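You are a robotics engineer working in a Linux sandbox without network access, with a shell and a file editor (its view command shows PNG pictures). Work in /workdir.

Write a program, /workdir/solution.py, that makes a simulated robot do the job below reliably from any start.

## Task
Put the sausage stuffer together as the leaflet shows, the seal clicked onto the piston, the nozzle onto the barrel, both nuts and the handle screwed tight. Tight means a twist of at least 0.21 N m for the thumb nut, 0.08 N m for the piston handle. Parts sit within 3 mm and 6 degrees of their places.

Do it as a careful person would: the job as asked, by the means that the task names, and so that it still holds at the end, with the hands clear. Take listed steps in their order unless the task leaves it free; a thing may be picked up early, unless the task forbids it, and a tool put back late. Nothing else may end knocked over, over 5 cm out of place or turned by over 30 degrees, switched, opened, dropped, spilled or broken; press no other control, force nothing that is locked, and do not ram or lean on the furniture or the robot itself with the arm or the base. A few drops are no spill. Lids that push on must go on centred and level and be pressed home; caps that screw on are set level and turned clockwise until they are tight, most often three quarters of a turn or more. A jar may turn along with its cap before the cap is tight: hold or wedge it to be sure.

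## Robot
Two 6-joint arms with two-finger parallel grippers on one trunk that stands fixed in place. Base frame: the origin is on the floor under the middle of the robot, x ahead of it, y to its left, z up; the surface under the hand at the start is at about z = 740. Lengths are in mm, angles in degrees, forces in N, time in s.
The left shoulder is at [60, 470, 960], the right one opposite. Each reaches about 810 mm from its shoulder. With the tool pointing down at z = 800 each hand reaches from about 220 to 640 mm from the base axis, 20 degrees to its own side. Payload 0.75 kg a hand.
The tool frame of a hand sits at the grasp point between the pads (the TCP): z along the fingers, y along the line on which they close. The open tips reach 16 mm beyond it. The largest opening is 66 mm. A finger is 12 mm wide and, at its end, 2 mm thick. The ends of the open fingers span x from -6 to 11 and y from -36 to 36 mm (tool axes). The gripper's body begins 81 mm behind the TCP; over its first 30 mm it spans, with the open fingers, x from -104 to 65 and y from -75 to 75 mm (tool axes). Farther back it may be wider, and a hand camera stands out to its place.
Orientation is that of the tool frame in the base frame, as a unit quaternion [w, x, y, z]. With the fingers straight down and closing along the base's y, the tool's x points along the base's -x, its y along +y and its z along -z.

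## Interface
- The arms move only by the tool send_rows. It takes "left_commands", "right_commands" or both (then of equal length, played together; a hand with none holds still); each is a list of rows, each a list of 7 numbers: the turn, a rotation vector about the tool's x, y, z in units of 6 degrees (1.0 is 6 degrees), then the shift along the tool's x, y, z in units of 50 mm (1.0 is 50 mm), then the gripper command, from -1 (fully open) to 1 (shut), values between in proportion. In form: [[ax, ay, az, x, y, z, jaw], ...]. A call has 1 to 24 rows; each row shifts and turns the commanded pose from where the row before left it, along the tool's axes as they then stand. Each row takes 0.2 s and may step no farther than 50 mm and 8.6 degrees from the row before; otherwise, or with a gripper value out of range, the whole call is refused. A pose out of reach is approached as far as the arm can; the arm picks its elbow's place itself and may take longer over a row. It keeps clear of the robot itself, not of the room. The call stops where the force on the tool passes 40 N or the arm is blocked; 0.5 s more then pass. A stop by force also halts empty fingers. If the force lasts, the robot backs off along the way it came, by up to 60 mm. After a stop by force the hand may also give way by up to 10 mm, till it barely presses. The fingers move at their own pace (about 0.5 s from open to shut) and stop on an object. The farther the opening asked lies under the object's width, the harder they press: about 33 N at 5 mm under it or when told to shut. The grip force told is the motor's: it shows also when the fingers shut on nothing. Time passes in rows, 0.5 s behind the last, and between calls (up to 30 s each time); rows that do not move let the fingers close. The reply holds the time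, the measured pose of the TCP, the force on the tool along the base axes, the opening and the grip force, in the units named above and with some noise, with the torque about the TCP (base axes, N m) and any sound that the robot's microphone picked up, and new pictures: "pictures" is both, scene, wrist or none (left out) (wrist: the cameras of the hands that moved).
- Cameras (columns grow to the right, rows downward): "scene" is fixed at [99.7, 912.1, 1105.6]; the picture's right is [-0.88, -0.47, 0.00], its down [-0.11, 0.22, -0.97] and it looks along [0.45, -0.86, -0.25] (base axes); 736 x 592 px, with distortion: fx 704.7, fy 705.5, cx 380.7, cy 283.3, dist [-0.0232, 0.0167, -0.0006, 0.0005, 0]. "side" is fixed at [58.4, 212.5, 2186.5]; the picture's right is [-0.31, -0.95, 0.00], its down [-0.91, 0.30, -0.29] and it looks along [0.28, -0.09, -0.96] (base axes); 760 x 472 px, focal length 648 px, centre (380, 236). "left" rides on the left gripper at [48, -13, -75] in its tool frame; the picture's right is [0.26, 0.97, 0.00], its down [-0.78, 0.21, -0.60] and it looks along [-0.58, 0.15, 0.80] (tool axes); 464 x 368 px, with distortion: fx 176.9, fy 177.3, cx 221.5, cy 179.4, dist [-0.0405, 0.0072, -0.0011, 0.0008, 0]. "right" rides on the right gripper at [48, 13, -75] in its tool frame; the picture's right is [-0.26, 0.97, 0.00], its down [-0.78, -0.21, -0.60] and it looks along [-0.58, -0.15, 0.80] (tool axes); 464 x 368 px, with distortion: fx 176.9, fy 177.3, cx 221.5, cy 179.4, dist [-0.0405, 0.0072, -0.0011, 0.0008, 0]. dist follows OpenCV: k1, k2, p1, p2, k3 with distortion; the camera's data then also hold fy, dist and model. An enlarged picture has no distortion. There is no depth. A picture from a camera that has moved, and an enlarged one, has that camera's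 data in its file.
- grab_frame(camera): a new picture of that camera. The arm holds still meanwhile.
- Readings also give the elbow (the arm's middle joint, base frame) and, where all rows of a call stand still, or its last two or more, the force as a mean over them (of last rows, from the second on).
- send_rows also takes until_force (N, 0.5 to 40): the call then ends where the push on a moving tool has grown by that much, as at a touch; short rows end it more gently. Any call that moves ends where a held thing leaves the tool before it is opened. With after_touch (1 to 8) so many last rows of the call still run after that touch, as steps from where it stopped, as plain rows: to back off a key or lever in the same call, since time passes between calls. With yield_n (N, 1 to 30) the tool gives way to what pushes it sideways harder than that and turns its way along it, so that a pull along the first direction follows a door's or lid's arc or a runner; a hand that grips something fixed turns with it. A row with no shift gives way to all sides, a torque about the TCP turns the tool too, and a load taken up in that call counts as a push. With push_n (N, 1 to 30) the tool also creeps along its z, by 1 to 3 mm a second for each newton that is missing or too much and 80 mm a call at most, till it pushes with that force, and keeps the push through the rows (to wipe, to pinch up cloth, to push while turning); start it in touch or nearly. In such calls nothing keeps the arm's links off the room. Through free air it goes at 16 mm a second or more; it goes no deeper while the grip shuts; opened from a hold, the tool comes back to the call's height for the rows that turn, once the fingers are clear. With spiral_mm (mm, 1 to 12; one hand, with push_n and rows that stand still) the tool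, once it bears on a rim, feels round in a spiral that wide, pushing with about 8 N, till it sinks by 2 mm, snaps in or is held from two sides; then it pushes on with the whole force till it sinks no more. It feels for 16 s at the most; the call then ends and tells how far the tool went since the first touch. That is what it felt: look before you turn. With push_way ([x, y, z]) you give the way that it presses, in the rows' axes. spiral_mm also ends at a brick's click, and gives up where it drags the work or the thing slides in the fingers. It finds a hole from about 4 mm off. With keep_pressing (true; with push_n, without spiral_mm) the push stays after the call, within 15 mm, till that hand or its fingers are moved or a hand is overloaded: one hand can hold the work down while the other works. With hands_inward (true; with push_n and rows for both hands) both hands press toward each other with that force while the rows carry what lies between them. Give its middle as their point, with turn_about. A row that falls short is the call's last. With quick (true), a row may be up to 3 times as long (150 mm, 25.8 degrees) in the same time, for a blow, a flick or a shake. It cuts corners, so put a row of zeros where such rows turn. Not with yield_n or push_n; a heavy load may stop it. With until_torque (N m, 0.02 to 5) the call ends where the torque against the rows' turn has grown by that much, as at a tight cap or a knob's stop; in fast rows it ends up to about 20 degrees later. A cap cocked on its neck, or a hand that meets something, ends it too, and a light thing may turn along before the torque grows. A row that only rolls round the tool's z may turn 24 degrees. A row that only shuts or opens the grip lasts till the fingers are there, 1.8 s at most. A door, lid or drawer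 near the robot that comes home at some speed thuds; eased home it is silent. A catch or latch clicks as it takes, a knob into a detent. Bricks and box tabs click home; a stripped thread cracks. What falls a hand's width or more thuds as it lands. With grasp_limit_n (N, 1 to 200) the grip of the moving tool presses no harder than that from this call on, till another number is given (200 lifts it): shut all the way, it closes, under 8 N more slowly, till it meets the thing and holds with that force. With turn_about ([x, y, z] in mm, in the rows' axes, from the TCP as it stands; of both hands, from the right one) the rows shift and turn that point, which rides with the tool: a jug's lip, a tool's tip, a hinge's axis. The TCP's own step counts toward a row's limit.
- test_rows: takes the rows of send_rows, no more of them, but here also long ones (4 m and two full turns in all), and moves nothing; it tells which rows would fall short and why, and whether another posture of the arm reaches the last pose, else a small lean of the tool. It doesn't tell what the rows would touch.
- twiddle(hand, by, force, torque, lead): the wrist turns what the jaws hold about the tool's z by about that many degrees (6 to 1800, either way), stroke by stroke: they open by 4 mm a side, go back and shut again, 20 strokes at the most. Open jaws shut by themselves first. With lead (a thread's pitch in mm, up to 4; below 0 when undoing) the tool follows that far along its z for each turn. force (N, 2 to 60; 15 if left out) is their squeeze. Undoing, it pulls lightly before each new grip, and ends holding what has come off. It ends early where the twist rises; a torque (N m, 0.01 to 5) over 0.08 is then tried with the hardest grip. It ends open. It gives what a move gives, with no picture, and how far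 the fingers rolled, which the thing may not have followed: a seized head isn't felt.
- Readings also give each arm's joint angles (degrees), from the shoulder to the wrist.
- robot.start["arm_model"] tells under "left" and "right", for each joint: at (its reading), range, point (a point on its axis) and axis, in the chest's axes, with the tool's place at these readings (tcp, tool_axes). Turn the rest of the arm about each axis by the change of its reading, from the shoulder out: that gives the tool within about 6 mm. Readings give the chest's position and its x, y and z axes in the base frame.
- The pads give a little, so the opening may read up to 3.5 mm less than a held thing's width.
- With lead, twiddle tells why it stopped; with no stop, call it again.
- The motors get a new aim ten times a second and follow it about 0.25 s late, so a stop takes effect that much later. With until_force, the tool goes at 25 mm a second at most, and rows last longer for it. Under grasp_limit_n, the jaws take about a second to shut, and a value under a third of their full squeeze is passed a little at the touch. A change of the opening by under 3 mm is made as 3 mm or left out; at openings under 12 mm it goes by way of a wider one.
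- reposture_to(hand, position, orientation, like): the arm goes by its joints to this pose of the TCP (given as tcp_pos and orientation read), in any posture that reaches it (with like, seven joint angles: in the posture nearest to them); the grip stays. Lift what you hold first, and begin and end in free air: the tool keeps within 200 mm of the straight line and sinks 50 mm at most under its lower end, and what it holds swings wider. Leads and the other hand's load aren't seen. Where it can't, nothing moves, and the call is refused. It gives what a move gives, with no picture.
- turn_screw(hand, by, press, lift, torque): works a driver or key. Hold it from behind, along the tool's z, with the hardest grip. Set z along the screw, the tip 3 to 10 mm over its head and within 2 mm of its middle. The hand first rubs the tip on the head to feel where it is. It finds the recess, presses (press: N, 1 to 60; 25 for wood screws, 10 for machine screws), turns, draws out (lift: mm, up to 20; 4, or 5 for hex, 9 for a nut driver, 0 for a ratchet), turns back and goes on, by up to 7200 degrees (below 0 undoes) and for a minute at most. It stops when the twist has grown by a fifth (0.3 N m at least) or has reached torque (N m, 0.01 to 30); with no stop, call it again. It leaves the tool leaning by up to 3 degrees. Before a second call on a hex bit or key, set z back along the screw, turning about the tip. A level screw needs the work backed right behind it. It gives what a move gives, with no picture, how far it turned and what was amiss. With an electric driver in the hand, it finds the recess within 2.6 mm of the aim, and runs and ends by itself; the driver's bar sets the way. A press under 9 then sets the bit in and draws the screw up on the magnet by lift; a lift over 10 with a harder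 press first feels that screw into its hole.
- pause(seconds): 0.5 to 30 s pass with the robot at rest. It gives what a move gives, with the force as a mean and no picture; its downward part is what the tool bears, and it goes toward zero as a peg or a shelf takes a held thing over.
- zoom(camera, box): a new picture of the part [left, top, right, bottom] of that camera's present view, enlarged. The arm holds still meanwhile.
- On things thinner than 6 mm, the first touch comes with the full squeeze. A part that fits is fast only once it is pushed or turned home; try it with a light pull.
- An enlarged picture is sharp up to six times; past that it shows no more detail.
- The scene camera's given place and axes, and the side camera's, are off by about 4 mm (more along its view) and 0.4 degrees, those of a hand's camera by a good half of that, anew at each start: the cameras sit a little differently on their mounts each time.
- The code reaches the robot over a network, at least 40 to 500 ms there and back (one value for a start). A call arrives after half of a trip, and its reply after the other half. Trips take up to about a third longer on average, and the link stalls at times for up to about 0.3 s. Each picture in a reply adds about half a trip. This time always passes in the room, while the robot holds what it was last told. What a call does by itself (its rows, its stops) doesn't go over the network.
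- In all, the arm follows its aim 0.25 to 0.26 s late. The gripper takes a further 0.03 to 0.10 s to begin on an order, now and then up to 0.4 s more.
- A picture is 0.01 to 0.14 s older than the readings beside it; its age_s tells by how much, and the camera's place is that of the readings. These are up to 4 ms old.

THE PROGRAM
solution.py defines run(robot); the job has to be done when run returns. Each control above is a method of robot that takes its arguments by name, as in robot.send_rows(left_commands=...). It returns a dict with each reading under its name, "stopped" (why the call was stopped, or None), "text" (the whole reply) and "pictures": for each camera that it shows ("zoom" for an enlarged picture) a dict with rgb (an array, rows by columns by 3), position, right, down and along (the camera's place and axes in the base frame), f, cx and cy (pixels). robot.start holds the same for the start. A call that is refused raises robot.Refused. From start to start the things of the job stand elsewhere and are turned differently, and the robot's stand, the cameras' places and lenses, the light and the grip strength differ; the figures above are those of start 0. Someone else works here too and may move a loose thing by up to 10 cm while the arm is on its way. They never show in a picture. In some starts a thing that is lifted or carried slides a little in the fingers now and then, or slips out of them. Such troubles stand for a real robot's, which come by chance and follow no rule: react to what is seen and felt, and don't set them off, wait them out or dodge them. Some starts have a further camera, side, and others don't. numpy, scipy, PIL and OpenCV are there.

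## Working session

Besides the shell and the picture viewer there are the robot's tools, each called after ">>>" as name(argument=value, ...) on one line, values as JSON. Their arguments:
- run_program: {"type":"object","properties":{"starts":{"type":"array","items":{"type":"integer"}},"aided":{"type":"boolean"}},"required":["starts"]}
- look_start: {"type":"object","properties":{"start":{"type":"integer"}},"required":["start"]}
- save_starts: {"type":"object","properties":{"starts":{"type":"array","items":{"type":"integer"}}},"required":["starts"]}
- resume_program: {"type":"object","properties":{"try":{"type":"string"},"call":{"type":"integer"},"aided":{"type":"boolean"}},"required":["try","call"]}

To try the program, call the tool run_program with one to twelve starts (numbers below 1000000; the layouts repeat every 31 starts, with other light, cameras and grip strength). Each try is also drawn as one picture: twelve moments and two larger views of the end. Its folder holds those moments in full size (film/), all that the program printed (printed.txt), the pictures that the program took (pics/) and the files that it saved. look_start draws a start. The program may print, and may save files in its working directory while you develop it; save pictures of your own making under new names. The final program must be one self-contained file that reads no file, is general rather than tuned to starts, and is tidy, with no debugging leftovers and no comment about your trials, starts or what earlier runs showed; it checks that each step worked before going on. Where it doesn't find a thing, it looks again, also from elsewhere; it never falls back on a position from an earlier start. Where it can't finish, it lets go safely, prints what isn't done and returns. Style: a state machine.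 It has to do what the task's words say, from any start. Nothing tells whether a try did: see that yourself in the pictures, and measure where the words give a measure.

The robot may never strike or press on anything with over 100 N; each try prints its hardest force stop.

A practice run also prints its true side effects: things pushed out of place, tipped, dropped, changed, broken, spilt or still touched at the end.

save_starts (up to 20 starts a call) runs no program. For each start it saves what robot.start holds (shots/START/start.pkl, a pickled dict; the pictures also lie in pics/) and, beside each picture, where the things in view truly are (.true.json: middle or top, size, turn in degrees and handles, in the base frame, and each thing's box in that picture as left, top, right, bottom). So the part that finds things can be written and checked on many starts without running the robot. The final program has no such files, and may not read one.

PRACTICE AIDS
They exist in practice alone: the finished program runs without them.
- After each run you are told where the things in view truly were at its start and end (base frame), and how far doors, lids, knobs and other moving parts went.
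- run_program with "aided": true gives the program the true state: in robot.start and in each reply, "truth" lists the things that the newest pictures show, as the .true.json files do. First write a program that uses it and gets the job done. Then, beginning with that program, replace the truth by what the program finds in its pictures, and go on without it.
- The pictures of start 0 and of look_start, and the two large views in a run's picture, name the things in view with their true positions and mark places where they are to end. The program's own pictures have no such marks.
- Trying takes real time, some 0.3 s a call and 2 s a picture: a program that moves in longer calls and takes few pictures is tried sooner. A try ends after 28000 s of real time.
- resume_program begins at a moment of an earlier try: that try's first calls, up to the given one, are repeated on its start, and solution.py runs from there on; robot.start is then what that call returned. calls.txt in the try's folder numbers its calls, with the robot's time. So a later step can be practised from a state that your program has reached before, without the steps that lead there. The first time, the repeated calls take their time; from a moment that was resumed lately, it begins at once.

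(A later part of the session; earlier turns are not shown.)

```bash
cd /workdir && cat src/plan.py src/route.py
```

```text
from route import *

# ------------------------------------------------- grasps, rests and joints

Grasp = namedtuple("Grasp", "pose width opening cost")
Rest = namedtuple("Rest", "pose period")
Joint = namedtuple("Joint", "target seats out entry precision span mating")
Move = namedtuple("Move", "cost hand grasp way")


def pinch(p, camera_side, lean=0.0, depth=0.0):
    """The tool frame whose pads meet at p, `depth` beyond the TCP."""
    return tool_frame(p, camera_side, lean) @ shift(-1.5 - 0.11 * depth, 0, -depth)


def nip(p, camera_side, lean):
    """The tool frame whose fingertips have their lowest corner at p."""
    return tool_frame(p, camera_side, lean) @ shift(-TIP_X - 8 * np.sign(lean), 0, -TIP_Z)


def post_grasps(y):
    return [Grasp(pinch((0, y, 64), side, lean, 6), 16, 34, 0) for side in range(0, 360, 15) for lean in (55, 68, -50)]


def wall_grasps(leans):
    rim = (39.5, 0, BARREL_TOP - 10)
    return [Grasp(rz(around) @ pinch(rim, side, lean), 3 + (lean / 24) ** 2, 26, (lean / 20) ** 2)
            for around in range(0, 360, 15) for side in (90, -90) for lean in leans]


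# The grasps, in a part's own frame, in which it can be fitted.
GRASPS = {
    "barrel": wall_grasps(range(-30, 31, 15)),
    "nozzle": [Grasp(rx(roll) @ pinch((47, 0, 0), side, sign * lean, depth), 18.5, 40,
                     (roll / 25) ** 2 + ((lean - 20) / 40) ** 2 + (depth - 5) / 5)
               for side, sign in ((0, 1), (180, -1)) for roll in range(-30, 31, 15)
               for lean in range(-15, 61, 15) for depth in (5, 10)],
    "seal": [Grasp(rz(around) @ nip((32.9, -2 * np.sign(side * lean), 5), side, lean), 7, 24, 0)
             for around in range(0, 360, 20) for side in (90, -90) for lean in (54, -44)],
    "piston": [Grasp(pinch((0, 0, 160), side, lean, 3), 16, 40, (lean / 45) ** 2)
               for side in range(0, 360, 20) for lean in (0, 20, 40, 60, 75, -20, -40)],
    "bridge": [Grasp(nip((0, y, 2.5), side, lean), 34, 56, (lean / 25) ** 2 + (y / 20) ** 2)
               for y in (0, 20, -20) for side in (90, -90) for lean in range(-30, 46, 15)],
    "nut": [Grasp(tool_frame((0, 0, z), side), 28.5, opening, cost + (z - 20) / 4)
            for side in range(30, 360, 60) for z in (20, 25) for opening, cost in ((48, 0), (38, 1.5))],
    "handle": [Grasp(tool_frame((0, 0, 24), side), 26, opening, cost)
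               for side in (0, 180) for opening, cost in ((46, 0), (36, 1.5))],
}
# Further grasps, good for moving a part to another place or onto another side.
SPARE_GRASPS = {
    "barrel": wall_grasps((-45, 45)), "bridge": [],
    "nozzle": [Grasp(rx(roll) @ pinch((x, 0, 0), side, lean, 10), width, width + 16, 1 + (roll / 25) ** 2)
               for x, width in ((14, 30), (64, 17.5), (80, 16.5)) for roll in (-20, 0, 20)
               for side in (0, 180) for lean in (-25, 0, 25)],
    "seal": [Grasp(rz(around) @ nip((32.9, 0, 3), side, lean), 7, 24, 0)
             for around in range(0, 360, 30) for side in (90, -90) for lean in (0, 25)],
    "piston": [Grasp(pinch((0, 0, z), side, lean, 8), 16, 36, 1)
               for z in (60, 110) for side in range(0, 360, 20) for lean in (40, 60, 80, -40, -60)],
    "nut": [Grasp(pinch((0, 0, z), side, lean, 11), width, 44, cost + abs(12.5 - z) / 3)
            for first, width, cost in ((30, 28.5, 0), (0, 31.5, 1)) for side in range(first, 360, 60)
            for z in (15, 12.5, 9.5) for lean in range(-180, 180, 15)],
    "handle": [Grasp(pinch((0, 0, 17), side, lean, 6), 26, 44, (lean / 50) ** 2)
               for side in (0, 180) for lean in (20, 40, 55, -20, -40)]
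    + [Grasp(shift(x, 0, 20) @ rx(roll) @ pinch((0, 0, 0), side, lean, depth), 17, opening, 1.5 + (depth > 9))
       for x in (28, -28) for roll in range(-180, 180, 15) for side in (0, 180) for lean in (0, 30, -30)
       for depth, opening in ((8, 34), (13, 24))],
}
# Grasps that will do for sliding the barrel, but not for lifting it.
OUTLET_GRASPS = [Grasp(shift(68, 0, OUTLET_Z) @ rx(roll) @ pinch((0, 0, 0), side, lean, depth), 22, opening, depth / 8)
                 for roll in range(0, 360, 15) for side in (0, 180) for lean in (0, 15, -15)
                 for depth, opening in ((8, 38), (12, 32))]
# Grasps for the seal where it lies askew on the piston's head.
ASKEW_GRASPS = [Grasp(rz(around) @ nip((32.9, -2 * np.sign(side * lean), z), side, lean), 7, opening, cost + z / 2)
                for around in range(0, 360, 15) for side in (90, -90) for lean in (70, 54, 38, -28, -44, -60)
                for z in (4, 6.5) for opening, cost in ((22, 0), (16, 1))]
# Places for the shut fingers beside the seal, from which they can nudge it towards its -x.
SEAL_NUDGES = [Grasp(rz(around) @ nip((x, 0, 4.5), side, lean), 0, 0, (around / 20) ** 2 + (x - 48) / 5)
               for x in (48, 53) for around in range(-45, 46, 15) for side in (90, -90)
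               for lean in (70, 54, 38, -28, -44, -60)]
PRESS_GAP = 6.0
SEAL_PRESSES = [Grasp(nip((0, 0, 12 + PRESS_GAP), side, lean), 64, 64, 0)
                for side in range(0, 360, 10) for lean in (54, -48)]


def lying(kind, R, period=360):
    """The rest of a part that is turned by R, with its middle over the origin."""
    x, y, _ = apply(R, MESH[kind].middle)
    return Rest(shift(-x, -y, -apply(R, MESH[kind].triangles)[..., 2].min()) @ R, period)


# How a part can lie on a level surface, the usual way first, and the turn after which it looks the same.
RESTS = {
    "base": [Rest(np.eye(4), 360)],
    "tray": [Rest(rz(105), 180)],
    "barrel": [Rest(np.eye(4), 360), *[lying("barrel", ry(88.7) @ rz(roll)) for roll in (66, -66)],
               lying("barrel", rx(180))],
    "nozzle": [lying("nozzle", ry(5.8)), Rest(shift(-50, 0, 20), 360)],
    "seal": [Rest(np.eye(4), 1), lying("seal", ry(19))],
    "piston": [Rest(np.eye(4), 60), lying("piston", ry(100))],
    "bridge": [Rest(np.eye(4), 180)],
    "nut": [Rest(np.eye(4), 60), *[lying("nut", ry(tilt) @ rz(30)) for tilt in (90, 58)], lying("nut", rx(180), 60)],
    "handle": [Rest(np.eye(4), 180), lying("handle", rx(90)), lying("handle", rx(180), 180)],
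}


def turned(seat, step):
    return [seat @ rz(angle) for angle in range(0, 360, step)]


# Where each part belongs: its seats in the target, the way out of them, how far out it first meets
# the target, how well it has to be lined up there, the size of the view for that, and what it may touch.
JOINTS = {
    "barrel": Joint("base", [shift(z=CUP_FLOOR)], UP, 33, (0.4, 0.4, 0.8, 0.4, 0.4, 0.6), 70, ["base"]),
    "nozzle": Joint("barrel", [shift(COLLAR_X, 0, OUTLET_Z) @ rx(roll) for roll in range(-75, 76, 15)],
                    heading(0), 19, (0.6, 0.3, 0.3, 99, 0.6, 0.6), 55, ["base", "barrel"]),
    "seal": Joint("piston", turned(shift(z=17), 20), UP, 170, (1, 1, 1.5, 1.5, 1.5, 99), 55, ["piston"]),
    "piston": Joint("barrel", turned(shift(z=4), 15), UP, 106, (0.5, 0.5, 1, 0.5, 0.5, 99), 55, ["barrel", "base"]),
    "bridge": Joint("base", turned(shift(z=POST_SHOULDER), 180), UP, 57, (0.5, 0.5, 1, 0.5, 0.5, 0.4), 95,
                    ["base", "piston"]),
    "nut": Joint("base", [seat for y in (POST_Y, -POST_Y) for seat in turned(shift(0, y, NUT_SEAT), 20)],
                 UP, 8, (0.3, 0.3, 0.6, 1, 1, 99), 35, ["base", "bridge"]),
    "handle": Joint("piston", turned(shift(z=ROD_TOP), 20), UP, 9, (0.3, 0.3, 0.6, 1, 1, 99), 50, ["piston"]),
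}
NUTS = ("first nut", "second nut")
LOOSE_PARTS = ("barrel", "nozzle", "seal", "piston", "bridge", *NUTS, "handle")
HOVER, BACK_OFF, RELAY_COST = 16.0, 45.0, 6.0
GRIPPER_CORNERS = np.array([(x, y, z) for x, half, z in ((-5, 8, 16), (10, 8, 16), (-23, 76, -76), (23, 76, -76),
                                                         (-100, 24, -100), (65, 20, -76)) for y in (half, -half)])


def is_mounted(world, name):
    return name in world.parts and world.parents[name] == JOINTS[kind_of(name)].target


def free_seats(world, name):
    joint = JOINTS[kind_of(name)]
    taken = [world.locals[nut][:3, 3] for nut in NUTS if name in NUTS and nut != name and is_mounted(world, nut)]
    return [seat for seat in joint.seats if all(np.linalg.norm(seat[:3, 3] - p) > 30 for p in taken)]


def rank(T):
    """0 for a part that is the right way up, 1 on its side, 2 upside down."""
    return round(tilt_of(T) / 90)


class Planner:
    """Chooses hands, grasps and places, for the world as it stands or as it might."""

    def __init__(self, world):
        self.world = world
        self.rooms = {hand: Room(world, hand, other_arm=False, table_weight=4) for hand in SIDE}

    def effort(self, hand, poses):
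        """The strain of poses of a hand, and more for those that leave the arm nothing in reserve
        or are like one that it has lately failed to get to. It is endless for those in the table."""
        q = self.world.postures(hand, poses)
        lowest = (poses[..., 2, :3] @ GRIPPER_CORNERS.T).min(-1) + poses[..., 2, 3]
        cost = np.where(lowest > TABLE, strain(q) + (np.fmax(42 - q[..., 2], 0) / 3) ** 2, np.inf)
        for T in [T for failed, T in self.world.dead_ends if failed == hand]:
            off = poses - T
            cost = cost + 5 * ((np.linalg.norm(off[..., :3, 3], axis=-1) < 150)
                               & (np.linalg.norm(off[..., :3, :3], axis=(-1, -2)) < 0.55))
        return cost

    def clearance(self, hand, poses, opening, load=(), mating=(), least=40.0, floor=1.0):
        for T, q in zip(poses, self.world.postures(hand, poses)):
            if least > floor:
                least = min(least, self.rooms[hand].clearance(q, opening, load, [*mating, "table"], T, floor))
        return least

    def choose(self, name, ways, grasps, mating=(), hands=tuple(SIDE), extra=0.0, back_off=BACK_OFF):
        """The easiest move of a part, or None. Each way lists the poses that the part has to take."""
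        world, at, ways, options = self.world, self.world.pose(name), np.array(ways), []
        if not len(ways):
            return None
        G = np.array([g.pose for g in grasps]).reshape(-1, 1, 4, 4)
        approach = at @ G @ [shift(z=-back) for back in (0, back_off / 2, back_off)]
        for hand in hands:
            taking = self.effort(hand, approach).max(1)
            usable = np.flatnonzero(np.isfinite(taking))
            costs = self.effort(hand, ways @ G[usable, None]).max(2, initial=0) + extra
            for g, row in zip(usable, costs + taking[usable, None]):
                options += [(row[w] + grasps[g].cost, hand, g, w) for w in np.argsort(row)[:12] if np.isfinite(row[w])]
        spare, best, group = {}, None, world.group(name)
        for cost, hand, g, w in sorted(options)[:2000]:
            if best is not None and cost > best.cost - 0.4:
                break
            grasp = grasps[g]
            if (hand, g) not in spare:
                closing = [self.rooms[hand].finger_room(approach[g, 0], width, [part for part, _ in group])
                           for width in np.arange(grasp.width, grasp.opening, 6)]
                spare[hand, g] = self.clearance(hand, approach[g], grasp.opening, least=min(closing, default=40))
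            if spare[hand, g] > 1:
                load = [(part, inv(grasp.pose) @ local) for part, local in group]
                least = self.clearance(hand, ways[w, ::-1] @ grasp.pose, grasp.width + 7, load, mating, spare[hand, g])
                cost += (max(9 - least, 0) / 4) ** 2
                if least > 1 and (best is None or cost < best.cost):
                    best = Move(cost, hand, grasp, ways[w])
        return best

    def take(self, name, grasps, hands=tuple(SIDE), back_off=BACK_OFF):
        """The easiest way of merely taking hold of a part, or None."""
        return self.choose(name, np.zeros((1, 0, 4, 4)), grasps, hands=hands, back_off=back_off)

    def onward(self, hand, ways, mating=(), extra=0.0):
        """The easiest of some ways for the part that a hand holds, or None."""
        load, opening = self.world.group(hand), self.world.openings[hand] + 7
        held = next(local for part, local in load if self.world.parents[part] == hand)
        costs, options = self.effort(hand, ways @ inv(held)).max(1) + extra, []
        for w in np.argsort(costs)[:min(60, np.isfinite(costs).sum())]:
            if not options or costs[w] < min(options)[0]:
                least = self.clearance(hand, ways[w, ::-1] @ inv(held), opening, load, mating, floor=-2)
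                options += [(costs[w] + (max(9 - least, 0) / 4) ** 2, w)] if least > -2 else []
        return ways[min(options)[1]] if options else None

    def ways_in(self, name):
        joint = JOINTS[kind_of(name)]
        steps = np.linspace(joint.entry + HOVER, 0, 2 + joint.entry // 60)
        target, seats = self.world.pose(joint.target), free_seats(self.world, name)
        return np.array([[target @ frame(x * joint.out) @ seat for x in steps] for seat in seats])

    def direct(self, name):
        """The move that brings a part from where it lies into its seat, or None."""
        return self.choose(name, self.ways_in(name), GRASPS[kind_of(name)], JOINTS[kind_of(name)].mating)

    def spots(self, name, any_way_up=False):
        """Free places on the table and the trays for a part: upright, or on its side if it is upside down now."""
        world, kind, scatter, count = self.world, kind_of(name), np.random.default_rng(0), 6000
        low, high = work_area(world)
        rests = np.array([rest.pose for rest in RESTS[kind][:1 if kind in ("nozzle", "seal") else 2]])
        if not any_way_up:
            rests = rests[-1:] if rank(world.pose(name)) == 2 else rests[:1]
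        places = twists(scatter.uniform((max(low[0], 215), low[1], 0, 0, 0, -180), (*high, 0, 0, 0, 180), (count, 6)))
        places[:, 2, 3] = np.minimum(floor_height(world, places[:, :3, 3]), TRAY_FLOOR)
        alike = [T for rest in rests for T in turned(rest, max(RESTS[kind][0].period, 60))]
        poses = places @ scatter.choice(alike, count)
        X = scatter.permutation(PART_POINTS[kind])[:30] @ poses[:, :3, :3].transpose(0, 2, 1) + poses[:, None, :3, 3]
        X[..., 2] = np.minimum(X[..., 2], TABLE + 9)
        room = self.rooms["left"].gaps(X.reshape(-1, 3), ["table", *[part for part, _ in world.group(name)]])
        inside = ((X[..., :2] > low) & (X[..., :2] < high)).all((1, 2))
        return poses[inside & (room.reshape(count, -1).min(1) > 10)]

    def put_aside(self, name, spots, extra):
        """The easiest move of a part to one of the spots, each with an extra cost."""
        reach = [np.maximum(np.linalg.norm(spots[:, :3, 3] - shoulder(hand), axis=1),
                            np.linalg.norm(self.world.pose(name)[:3, 3] - shoulder(hand))) for hand in SIDE]
        guess = extra + (np.maximum(np.min(reach, 0) - 630, 0) / 50) ** 2 + 1000 * (np.min(reach, 0) > 790)
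        order = np.argsort(guess)[:min(250, np.isfinite(extra).sum())]
        ways = np.stack([shift(z=30) @ spots[order], spots[order]], 1)
        return self.choose(name, ways, GRASPS[kind_of(name)] + SPARE_GRASPS[kind_of(name)], extra=extra[order])

    def prospects(self, name, poses):
        """For each pose of a part: about how hard it is to fit from there, and how remote it is otherwise."""
        grasps = GRASPS[kind_of(name)]
        G, onward, remote = np.array([g.pose for g in grasps]), [], []
        ranks = np.array([rank(T) for T in poses])
        for hand in SIDE:
            giving = self.effort(hand, self.ways_in(name) @ G[:, None, None]).max(2).min(1)
            giving += [g.cost for g in grasps]
            best = np.argsort(giving)[:24]
            onward.append((self.effort(hand, poses[:, None] @ G[best]) + giving[best]).min(1))
            remote.append(giving.min() + np.maximum(np.linalg.norm(poses[:, :3, 3] - shoulder(hand), axis=1), 450) / 15)
        return np.where(ranks == 0, np.min(onward, 0), np.inf), np.min(remote, 0) + 30 * ranks

    def moves(self, name, relays=3, aside=None, spots=None):
        """The moves that bring a part into its seat, by way of other places if need be; none if there is no way.
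        With `aside`, the planner of the world in which the first move is made, that one is to one of `spots`."""
        direct = None if aside else self.direct(name)
        found = [[direct]] if direct else []
        if relays and (not direct or direct.cost > RELAY_COST + 4):
            spots = self.spots(name) if spots is None else spots
            onward, remote = self.prospects(name, np.r_[spots, [self.world.pose(name)]])
            nearer = np.where((remote < remote[-1] - 4) | bool(aside), remote, np.inf)
            tries = [(onward[:-1], 0)] * 4 + [(nearer[:-1], relays - 1)] * 3 * (not direct and relays > 1)
            for extra, further in tries:
                move = (aside or self).put_aside(name, spots, extra)
                if move:
                    off = np.linalg.norm(spots - move.way[-1], axis=(1, 2))
                    rest = Planner(self.world.imagine(name, move.way[-1])).moves(name, further)
                    if rest:
                        found.append([move._replace(cost=move.cost - extra[off.argmin()] + RELAY_COST), *rest])
                        break
                    extra[off < 30] = np.inf
                else:
                    extra[:] = np.inf
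        return min(found, key=lambda moves: sum(move.cost for move in moves), default=[])

    def detour(self, name):
        """Like `moves`, for a part on its side that can't be righted where it lies: it is first laid elsewhere."""
        spots = [T for T in self.spots(name, any_way_up=True) if rank(T) == 1 and T[0, 3] > 330]
        return self.moves(name, 3, self, np.array(spots)) if spots and rank(self.world.pose(name)) == 1 else []

    def swivel(self):
        """The move that slides the lying barrel round to where it can be taken by its mouth, or None."""
        room, at, (low, high) = self.rooms["left"], self.world.pose("barrel"), work_area(self.world)
        middle, ways, costs = apply(at, (0, 0, BARREL_TOP / 2)), [], []

        def spare(T):
            X = apply(T, PART_POINTS["barrel"])
            return min(room.nearest(X, ["table", "barrel"]), (X[:, :2] - low).min(), (high - X[:, :2]).min())

        least = min(spare(at) - 1, 3)
        for course in [length * heading(side) for length in (30, 80, 140) for side in range(0, 360, 45)]:
            for angle in range(-150, 151, 30):
                way = [frame(s * course) @ about(middle, rz(s * angle)) @ at for s in np.arange(1, 8) / 7]
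                move = (all(spare(T) > least for T in way)
                        and Planner(self.world.imagine("barrel", way[-1])).take("barrel", GRASPS["barrel"]))
                if move:
                    ways.append(way)
                    costs.append(move.cost + abs(angle) / 90 + np.linalg.norm(course) / 100)
        return self.choose("barrel", ways, OUTLET_GRASPS, room.names, extra=np.array(costs))
from room import *

# ------------------------------------------------------ postures and routes

WORKING_LOW = np.array([-75, -75, 27, -120, 16, -158])
WORKING_HIGH = np.array([125, 66, 160, 120, 118, 158])


def strain(q):
    """A cost that grows as postures near the limits within which the arm works well, and is endless beyond."""
    _, _, elbow, roll, pitch, spin = np.moveaxis(q, -1, 0)
    over = np.array([(50 - elbow) / 12, (elbow - 135) / 20, (abs(roll) - 60) / 40, (40 - pitch) / 14,
                     (pitch - 100) / 10, (abs(spin) - 70) / 60])
    return np.where(((q > WORKING_LOW) & (q < WORKING_HIGH)).all(-1), (np.maximum(over, 0) ** 2).sum(0), np.inf)


def lifted(hand, q, rise):
    """The posture with the tool that much higher, drawn in towards the shoulder as far as needed."""
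    T = forward(hand, q)
    inward = heading(bearing(shoulder(hand) - T[:3, 3]))
    for back in range(0, 260, 20):
        high = inverse(hand, frame(rise * UP + back * inward) @ T, q)
        if high is not None and high[2] > min(q[2], 35) - 1:
            return high if high[4] < JOINT_HIGH[4] - 4 and abs(high - q)[3:].max() < 120 else None
    return None


def between(hand, a, b):
    """Postures from a to b, some 25 mm apart, with the tool's tilt changing evenly."""
    A, B = forward(hand, a), forward(hand, b)
    count = int(max(abs(b - a) / [3, 3, 4, 6, 6, 7])) + 1
    path = []
    for s in np.arange(1, count + 1) / count:
        q = a + s * (b - a)
        T = forward(hand, q)
        up = T[:3, :3] @ ((1 - s) * A[2, :3] + s * B[2, :3])
        level = inverse(hand, about(apply(T, (0, 0, -WRIST_TO_TCP)), swing(up, UP)) @ T, q)
        path.append((q, level))
    steps = np.diff([a] + [q if level is None else level for q, level in path], axis=0)
    even = abs(steps).max() < 14 and all(level is not None and 12 < level[4] < 122 and abs(level).max() < 170
                                         for _, level in path)
    return [level if even else q for q, level in path]


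def route(room, start, goal, opening, load=()):
    """A joint path that keeps clear of everything, or None."""
    hand, known = room.hand, {}

    def clearance(q):
        key = tuple(q.round(2))
        if key not in known:
            known[key] = room.clearance(q, opening, load)
        return known[key]

    def free(path):
        """Near a tight start or goal less room will do."""
        for q in sorted(path, key=lambda q: hash(q[1])):
            T = forward(hand, q)
            if clearance(q) < min(margin, *[spare - 2.5 + max(0.15 * (gap(T, end)[0] - alongside), -1)
                                            for end, spare in ends]):
                return False
        return True

    def paced(path):
        """The path with shorter steps where it is tight."""
        return [a + (b - a) * share for a, b in zip([start, *path], path)
                for share in ((0.5, 1) if min(clearance(a), clearance(b)) < 15 else (1,))]

    ends = [(forward(hand, q), clearance(q)) for q in (start, goal)]
    for margin, alongside, patience in ((28, 0, 25), (12, 0, 90), (10, 100, 90)):
        firsts, lasts = [(0, start)], [(0, goal)]
        for rise in (40, 90, 150, 220, 300):
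            for found, q in ((firsts, start), (lasts, goal)):
                high = lifted(hand, q, rise)
                if high is not None and free(between(hand, q, high)):
                    found.append((rise, high))
        options = [(up + down, [a, b]) for up, a in firsts for down, b in lasts]
        for share in (0.5, 0.0, 1.0):
            for fold in (85, 105):
                via = start + share * (goal - start)
                via[1:5] = 65 - fold, fold, 0, 100
                options += [(cost + 600, [a, via, b]) for cost, (a, b) in options[:len(firsts) * len(lasts)]]
        for _, vias in sorted(options, key=lambda option: option[0])[:patience]:
            stops = [start, *vias, goal]
            legs = [between(hand, a, b) for a, b in zip(stops, stops[1:]) if a is not b]
            if all(free(leg) for leg in legs):
                return paced([q for leg in legs for q in leg])
    return None


def viewpoints(hand, target, ranges, slants):
    """Tool frames from which the hand's camera sees a point; `slants` pairs its elevation with the tool's lean."""
    home, found = bearing(shoulder(hand) - target), []
    for distance in ranges:
        for side in home + np.arange(-100, 101, 25):
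            for height, lean in slants:
                T = tool_frame((0, 0, 0), side - 10 * SIDE[hand], lean)
                eye = apply(frame(target) @ rz(side) @ ry(-height), (distance, 0, 0))
                found.append(frame(eye - (T @ CAMERA_MOUNT[hand])[:3, 3]) @ T)
    found = np.array(found)
    return found[(strain(inverses(hand, found)) < 3) & (found[:, 0, 3] > 170)]
```

```bash
cd /workdir && cat src/rig.py src/find.py
```

```text
from arm import *

# ----------------------------------------------------------------- looking

CLOSE_SLANTS = ((12, 35), (30, 15), (55, 0), (75, -15))
# How a part may have moved unseen, a little and at the most: on the table, and between the pads.
NUDGED, SHOVED = (3, 3, 0.2, 0.2, 0.2, 2), (8, 8, 0.3, 0.3, 0.3, 8)
CREPT, SLID = (0.8, 0.2, 0.8, 0.7, 2, 0.7), (5, 0.5, 5, 3, 12, 3)
# For parts that may have turned about their axis unseen: the score under which that is tried, and the turns.
SPINS = {"piston": (0.72, (15, 30, 45)), "nut": (0.55, (0, 20, 40)), "handle": (0.55, range(15, 180, 15))}
# For parts that look much the same from all sides: the radius within which nothing tells which way they face.
PLAIN = {"base": 0, "barrel": 44}


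def lens_pixels(lens, points):
    """Where points before a camera appear in its own picture; not a number outside its view."""
    xy = points[:, :2] / np.maximum(points[:, 2:], 1e-3)
    square = (xy ** 2).sum(1, keepdims=True)
    k1, k2 = lens.get("dist", (0, 0))[:2]
    uv = [lens["cx"], lens["cy"]] + lens["f"] * xy * (1 + k1 * square + k2 * square ** 2)
    inside = (points[:, 2] > 10) & (square[:, 0] < 3.5) & (uv >= 0).all(1) & (uv <= lens["size"]).all(1)
    return np.where(inside[:, None], uv, np.nan)


def ball(middle, radius):
    return middle + radius * unit(np.indices((3, 3, 3)).reshape(3, -1).T - 0.999)


class Rig:
    """The robot with its two arms, its cameras and the world model."""

    def __init__(self, robot):
        self.robot, self.world, self.reply = robot, World(), robot.start
        self.arms = {hand: Arm(self, hand) for hand in SIDE}
        self.lenses, self.snaps = {}, 0
        for name, data in robot.start["pictures"].items():
            self.lenses[name] = {**data, "rgb": None, "size": np.array(data["rgb"].shape[1::-1])}
            if name not in SIDE:
                self.world.put(name + " camera", camera_frame(data), (4, 4, 8, 0.4, 0.4, 0.4))

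    def call(self, control, **arguments):
        self.reply = getattr(self.robot, control)(**arguments)
        for arm in self.arms.values():
            arm.note(self.reply)
        self.snaps += any("heard" in line and "snap" in line for line in self.reply["text"].splitlines())
        return self.reply

    def park(self, hand):
        if not self.arms[hand].is_parked:
            self.go(hand, HOME[hand])

    def go(self, hand, goal, opening=None):
        """Travel to a pose, with the other arm out of the way if need be."""
        try:
            self.arms[hand].travel(goal, opening)
        except NoWay:
            if not self.arms[OTHER[hand]].make_way():
                raise
            self.arms[hand].travel(goal, opening)

    def points(self, name):
        if name in SIDE:
            tips = FINGER_POINTS[FINGER_POINTS[:, 2] > -36] + [0, self.world.openings[name] / 2, 0]
            return apply(self.world.pose(name), np.r_[tips, tips * [1, -1, 1]])
        return apply(self.world.pose(name), PART_POINTS[kind_of(name)])

    def frame_box(self, camera, points, margin=8.0):
        """The part of a camera's view that shows the points, or None if it shows none."""
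        lens = self.lenses[camera]
        uv = lens_pixels(lens, apply(inv(self.world.pose(camera + " camera")), points))
        if np.isnan(uv).all():
            return None
        low, high, size = np.nanmin(uv, 0) - margin, np.nanmax(uv, 0) + margin, lens["size"]
        half = size / 2 * np.clip(((high - low) / size).max(), 1 / 6, 1)
        middle = np.clip((low + high) / 2, half, size - half)
        return [int(round(x)) for x in (*(middle - half), *(middle + half))]

    def zoom(self, camera, box=None):
        box = box or [0, 0, *map(int, self.lenses[camera]["size"])]
        picture = Picture(self.robot.zoom(camera=camera, box=box)["pictures"]["zoom"])
        if camera in SIDE:
            self.arms[camera].note_picture(picture)
        return picture

    def read(self, picture, camera, names, slack=None):
        """Fit things to a picture, and take in those that agree with it. The first may have moved by `slack`,
        and any that fits poorly may have been turned or nudged."""
        world, eye, seen = self.world, camera + " camera", {}

        def refit(worlds, least):
            better, other = max(((other.fit(picture, eye, name), other) for other in worlds),
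                                key=lambda pair: pair[0].score * pair[0].convincing)
            if not better.convincing or better.score < least:
                return fit
            world.P, world.locals = other.P, other.locals
            return better

        for name in names:
            fit, (poor, spins) = world.fit(picture, eye, name), SPINS.get(kind_of(name), (-1, ()))
            if slack and name == names[0]:
                fit = refit([world.loosened(name, slack)], (fit.score + 0.08) * fit.convincing)
            if fit.count and fit.score < poor and (name == "piston" or world.footing(name) in ("base", *NUTS)):
                fit = refit([world.spun(name, angle) for angle in spins], max(fit.score + 0.15, 0.6))
            if fit.count and name == "barrel" and not is_mounted(world, name):
                angle = facing(picture, world.meshes(name), fit.pose, world.screens(eye, name), PLAIN[name])
                if angle is not None and abs(wrap(angle)) > 5:
                    fit = refit([world.loosened(name, slack or EXACT).spun(name, angle)], fit.score)
            if fit.count and fit.score < 0.65 and world.footing(name):
                fit = refit([world.loosened(world.footing(name), NUDGED)], max(fit.score + 0.15, 0.68))
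            if fit.convincing:
                world.accept(eye, name, fit)
                seen[name] = fit
        return seen

    def look(self, camera, names, points=None, slack=None):
        """Take an enlarged picture of things (or of given points on them) and correct the model by it."""
        points = np.concatenate([self.points(name) for name in names]) if points is None else points
        world = self.world.loosened(names[0], slack) if slack else self.world
        T, covariance, _ = world.expect(names[0], camera + " camera")
        middle = apply(inv(world.pose(names[0])), points.mean(0))
        A = carry(frame(middle))[:3]
        blur = math.sqrt(np.trace(A @ covariance @ A.T)) / max(np.linalg.norm(apply(T, middle)), 50)
        box = self.frame_box(camera, points, 6 + (1.2 if slack else 2) * blur * self.lenses[camera]["f"])
        return {} if box is None else self.read(self.zoom(camera, box), camera, names, slack)

    def visible(self, camera, points, through=None):
        """Which of the points a camera has in view, if it could see `through` one part."""
        X = apply(inv(self.world.pose(camera + " camera")), points)
        shown = ~np.isnan(lens_pixels(self.lenses[camera], X)[:, 0])
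        for mesh, T in self.world.screens(camera + " camera", through):
            shown[shown] = ~mesh.hides(inv(T)[:3, 3], apply(inv(T), X[shown]))
        return shown

    def foresee(self, camera, names, points, watch, unseen):
        """The variance of `watch` (rows over the state) that a look would leave, and a cost for what stays unseen."""
        world, lens, P, cost = self.world, self.lenses[camera], self.world.P, 3.0 * len(unseen)
        box = self.frame_box(camera, points)
        if box is not None:
            scale = lens["size"][0] / (box[2] - box[0])
            view = Lens(lens["f"] * scale, (np.array([lens["cx"], lens["cy"]]) - box[:2]) * scale, lens["size"])
            for name in names:
                T, J = world.relative(name, camera + " camera")
                outline = Outline(view, world.meshes(name), T, world.screens(camera + " camera", name), spacing=12)
                if len(outline) >= 10:
                    G = outline.project(T)[2]
                    H, noise = G.T @ G, world.expect(name, camera + " camera")[2]
                    P = P - P @ J.T @ np.linalg.inv(np.eye(6) + H @ (J @ P @ J.T + noise)) @ H @ J @ P
                    cost -= 3.0 * (name in unseen) * min(len(outline) / 30, 1)
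        return cost + np.einsum("ij,jk,ik->", watch, P, watch)

    def rate_views(self, hand, poses, judge, most):
        """Some clear ones among poses of a hand, each with what `judge` says while the model has the hand there."""
        arm, room = self.arms[hand], Room(self.world, hand)
        kept, options = self.world.joints[hand], []
        for T in RANDOM.permutation(poses):
            q = self.world.postures(hand, T)
            if (len(options) < most and np.isfinite(strain(q))
                    and room.clearance(q, arm.opening, arm.load, T=T, enough=20) > 20):
                self.world.joints[hand] = q
                options.append((judge(), hand, T))
        self.world.joints[hand] = kept
        return options

    def measure(self, name, other, pivot, needed, points=None, free=(), slack=None):
        """Look from the most telling sides until two things have been seen and one is known against the other
        within `needed` (at `pivot`). The hands `free` may move for it. Returns whether both were seen."""
        world, seen, tried = self.world, set(), []
        names = [n for n in (other, name) if n not in SIDE and n is not None]
        points = np.concatenate([self.points(n) for n in names]) if points is None else points
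        cameras = [camera for camera in self.lenses if camera != "side"]
        for _ in range(5):
            if seen == set(names) and (world.doubt(name, other, pivot) < needed).all():
                break
            watch = carry(pivot) @ world.relative(name, other)[1] / np.array(needed)[:, None]
            unseen = set(names) - seen
            options = [(self.foresee(camera, names, points, watch, unseen), camera, None) for camera in cameras]
            if not options or min(options)[0] > 1.5:
                for hand in free:
                    for ranges in ((160, 230, 320), (420, 520)):
                        poses = [T for T in viewpoints(hand, points.mean(0), ranges, CLOSE_SLANTS)
                                 if all(gap(T, old)[0] > 50 for old in tried)]
                        views = self.rate_views(
                            hand, poses, lambda: 1.3 * self.foresee(hand, names, points, watch, unseen), 15)
                        options += views
                        if len(views) > 2:
                            break
            if not options:
                break
            _, camera, T = min(options, key=lambda option: option[0])
            if T is not None:
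                tried.append(T)
                try:
                    self.arms[camera].travel(T)
                except NoWay:
                    continue
            cameras = [c for c in cameras if c != camera]
            seen |= set(self.look(camera, names, points, None if names[0] in seen else slack))
        return seen == set(names)
from rig import *

# ----------------------------------------------------------------- finding

HIGH_SLANTS = ((90, -28), (78, -15), (63, 0), (48, 15))
LEVEL, LEANING = (25, 25, 0.4, 0.3, 0.3, 8), (25, 25, 3, 7, 7, 8)
LIKELY, SURE, CERTAIN = 0.45, 0.55, 0.75
Sighting = namedtuple("Sighting", "sure merit fit rest guess slack")


def region(middle, half):
    """Least and greatest x and y of a piece of the table."""
    return np.array(middle[:2]) - half, np.array(middle[:2]) + half


def lattice(low, high, step):
    counts = np.ceil((high - low) / step).astype(int)
    return low + (np.indices(counts).reshape(2, -1).T + 0.5) * (high - low) / counts


def cover(area, margin):
    """Points just over the table in and round an area."""
    return np.pad(lattice(area[0] - margin, area[1] + margin, 40), ((0, 0), (0, 1)), constant_values=TABLE + 10)


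def sweep(world, picture, camera, name, area, rests):
    """Where in an area a part's outline agrees best with a picture: scores, rests and poses, the best first."""
    back, found = inv(world.pose(camera + " camera")), []
    scale = picture.f / np.linalg.norm(apply(back, [*np.mean(area, 0), TABLE]))
    radius = MESH[kind_of(name)].radius
    level = int(np.clip(np.log2(radius * scale / 9), 1, 3))
    step = 1.4 * 2 ** level / scale
    half = (area[1] - area[0]) / np.ceil((area[1] - area[0]) / 150) / 2
    for cell in lattice(*area, 150):
        places = np.pad(lattice(cell - half, cell + half, step), ((0, 0), (0, 1)))
        places[:, 2] = TABLE if kind_of(name) in ("base", "tray") else floor_height(world, places)
        for rest in rests:
            count = 1 if rest.period == 1 else int(radius / step / 2) + 1
            turns = np.array([rz(angle) for angle in (np.arange(count) + 0.5) * 30 / count - 15])
            for yaw in range(0, rest.period, 30):
                T = back @ shift(*cell, TABLE) @ rz(yaw) @ rest.pose
                outline = Outline(picture, world.meshes(name), T, spacing=max(3, radius * scale / 7), margin=1e4)
                poses = np.tile(turns @ rz(yaw) @ rest.pose, (len(places), 1, 1))
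                poses[:, :3, 3] += np.repeat(places, count, 0)
                if len(outline) >= 12:
                    scores = outline.even(T, 2.5 * 2 ** level).scores(T, back @ poses, level)
                    found.append((scores.max(), rest, poses[scores.argmax()]))
    return sorted(found, key=lambda option: -option[0]), step


def best_guesses(found, most):
    """The leading results of a sweep, at most so many for each rest."""
    guesses = {}
    for score, rest, T in found:
        if score > 0.75 * found[0][0]:
            guesses.setdefault(id(rest), []).append((rest, T))
    return [guess for alike in guesses.values() for guess in alike[:most]]


def is_red(picture, group, T):
    """Whether a picture is red just inside an outline."""
    pixels, normals, _ = Outline(picture, group, T).project(T)
    tones = picture.sample((pixels - 2.5 * normals)[None])[0]
    return np.percentile(tones[:, 0] / tones[:, 1], 70) > 1.35


class Finder(Rig):
    """Looking for things whose place is not known."""

    def unexplained(self, picture, camera, name):
        """A picture without the edges of the other things that are known."""
        world, eye = self.world, camera + " camera"
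        rims = [(RIM_MESH, world.relative(tray, eye)[0]) for tray in TRAYS if tray in world.parts and tray != name]
        return picture.without(world.screens(eye, name) + rims)

    def suppose(self, name, rest, T, slack):
        self.world.put(name, T, (0.01, 0.01, 0.01, 0.01, 0.01, 12 if kind_of(name) in ("nut", "piston") else 0.01))
        self.world.loosen(name, slack, inv(rest.pose))

    def try_pose(self, picture, camera, name, rest, T, step, slack):
        """Fit a part to a picture, about where a sweep has seen it."""
        world, middle = self.world, MESH[kind_of(name)].middle
        self.suppose(name, rest, T, slack)
        expected, covariance, _ = world.expect(name, camera + " camera")
        ray = unit(expected[:3, :3].T @ apply(expected, middle))
        across = (np.eye(3) - np.outer(ray, ray)) @ carry(frame(middle))[:3]
        covariance = np.linalg.inv(np.linalg.inv(covariance) + across.T @ across / (0.6 * step) ** 2)
        screens = world.screens(camera + " camera", name)
        fit = Fit(picture, world.meshes(name), expected, covariance, screens)
        if fit.count:
            outline = Outline(picture, world.meshes(name), fit.pose, screens).even(fit.pose, 6)
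            fit.score = float(outline.scores(fit.pose, fit.pose[None], 0)[0])
        return fit

    def bear_out(self, picture, camera, name, rest, T, step, slack):
        """How well a picture shows a part at about a guessed pose."""
        world, kind, eye = self.world, kind_of(name), camera + " camera"
        fit, angle = self.try_pose(picture, camera, name, rest, T, step, slack), 0
        if fit.score > LIKELY and fit.count > 40 and kind in PLAIN:
            group = [(MESH[kind_of(part)], local) for part, local in world.group(name)]
            angle = facing(picture, group, fit.pose, world.screens(eye, name) * (kind == "barrel"), PLAIN[kind])
            if angle is not None:
                T = T @ rz(angle + untwist(inv(world.relative(name, eye)[0]) @ fit.pose)[5])
                fit = self.try_pose(picture, camera, name, rest, T, step, slack)
        points = apply(fit.pose, PART_POINTS[kind])
        framed = (abs(picture.pixel(points) / picture.size - 0.5) < 0.5).all(1)
        shown = self.visible(camera, apply(world.pose(eye), points), name)
        sure = (angle is not None and fit.score > SURE and fit.count > 40 and fit.surprise < 4.5
                and framed.mean() > 0.8 and (kind == "tray" or (framed & shown).mean() > 0.6))
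        if sure and kind in ("bridge", "seal"):
            sure = fit.score > 0.9 or is_red(picture, world.meshes(name), fit.pose)
        if sure and kind == "nut":
            sure = not is_inverted(picture, fit.pose)
        return Sighting(sure, (1 if slack is LEVEL else 0.88) * fit.score * fit.count ** 0.35, fit, rest, T, slack)

    def examine(self, camera, name, guesses, step, rests, slacks):
        """Look closely at a place where a part may be, in one of the guessed poses. Returns the sightings."""
        world, kind = self.world, kind_of(name)
        box = self.frame_box(camera, np.concatenate([apply(T, PART_POINTS[kind]) for _, T in guesses]), 10)
        if box is None:
            return []
        picture, (rest, T) = self.zoom(camera, box), guesses[0]
        if len(rests) > 1:
            near = region((T @ inv(rest.pose))[:3, 3], 10 + MESH[kind].radius / 3)
            found = sweep(world, self.unexplained(picture, camera, name), camera, name, near, rests)[0]
            guesses = guesses + best_guesses(found, 2)
        if kind == "tray":
            guesses = guesses + [(rest, frame(step * heading(angle)) @ T) for angle in range(0, 360, 90)]
        sightings = [self.bear_out(picture, camera, name, *guess, step, slack) for guess in guesses for slack in slacks]
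        world.forget(name)
        return [sighting for sighting in sightings if sighting.fit.score > LIKELY]

    def scan(self, camera, names, area, points, any_way_up):
        """Look for parts in an area with a camera from where it is; `points` have to be in the picture.
        Returns where it may have seen those that it isn't sure of."""
        world, eye, box, hunches = self.world, camera + " camera", self.frame_box(camera, points, 12), {}
        if box is None:
            return hunches
        picture = self.zoom(camera, box)
        for name in names:
            mesh, rests = MESH[kind_of(name)], RESTS[kind_of(name)][:None if any_way_up or name == "nozzle" else 1]
            slacks = [LEVEL] * (name != "nozzle" or not any_way_up) + [LEANING] * (name in LOOSE_PARTS)
            found, step = sweep(world, self.unexplained(picture, camera, name), camera, name, area, rests)
            found, sightings = [option for option in found if option[0] > 0.3], []
            rival = 0.9 * found[0][0] if found else 0
            for _ in range(4 if any_way_up else 2):
                if found and (found[0][0] > rival or not any(s.sure and s.fit.score > CERTAIN for s in sightings)):
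                    middles = np.array([apply(T, mesh.middle) for _, _, T in found])
                    here = np.linalg.norm(middles - middles[0], axis=1) < 10 + min(mesh.radius / 3, 20)
                    guesses = best_guesses([option for option, near in zip(found, here) if near], 1)
                    sightings += self.examine(camera, name, guesses, step, rests, slacks)
                    found = [option for option, near in zip(found, here) if not near]
            best = max(sightings, key=lambda sighting: sighting[:2], default=None)
            if best and best.sure:
                self.suppose(name, best.rest, best.guess, best.slack)
                world.accept(eye, name, best.fit)
            elif best:
                hunches[name] = apply(world.pose(eye) @ best.fit.pose, mesh.middle)
        return hunches

    def overview(self, points, weights, earlier, hands=tuple(SIDE)):
        """Bring a free hand's camera high up to a place that is not among the `earlier` ones and from which
        it sees most of the points. Returns that camera, or else the fixed one."""
        def missed():
            distance = np.linalg.norm(points - self.world.pose(hand + " camera")[:3, 3], axis=1)
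            return 1 - np.average(self.visible(hand, points) * np.minimum(1, (380 / distance) ** 0.5), weights=weights)

        options = []
        for hand in [hand for hand in hands if not self.arms[hand].holding]:
            poses = [T for T in viewpoints(hand, points.mean(0), (300, 390, 480), HIGH_SLANTS)
                     if T[2, 3] > TABLE + 235 and all(gap(T, old)[0] > 90 for old in earlier)]
            options += self.rate_views(hand, poses, missed, 40)
        for _, hand, T in sorted(options, key=lambda option: option[0])[:6]:
            try:
                self.park(OTHER[hand])
                self.arms[hand].travel(T)
            except NoWay:
                continue
            earlier.append(T)
            return hand
        return "scene"

    def find(self, names, area, views=3, any_way_up=False):
        """Look for parts in an area from several sides. Returns whether all are known now."""
        earlier, margin = [], min(max(MESH[kind_of(name)].radius for name in names) * 0.7, 150)
        points = cover(area, margin if kind_of(names[0]) in ("base", "tray") else 20)
        weights = np.ones(len(points))
        for _ in range(views):
            missing = [name for name in names if name not in self.world.parts]
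            if missing:
                camera = self.overview(points, weights, earlier)
                hunches = self.scan(camera, missing, area, points, any_way_up)
                weights *= np.where(self.visible(camera, points), 0.3, 1)
                for name, middle in hunches.items():
                    near = ball(middle, MESH[kind_of(name)].radius + 25)
                    self.scan(self.overview(near, None, earlier), [name], region(middle, (30, 30)), near, any_way_up)
        return all(name in self.world.parts for name in names)
```

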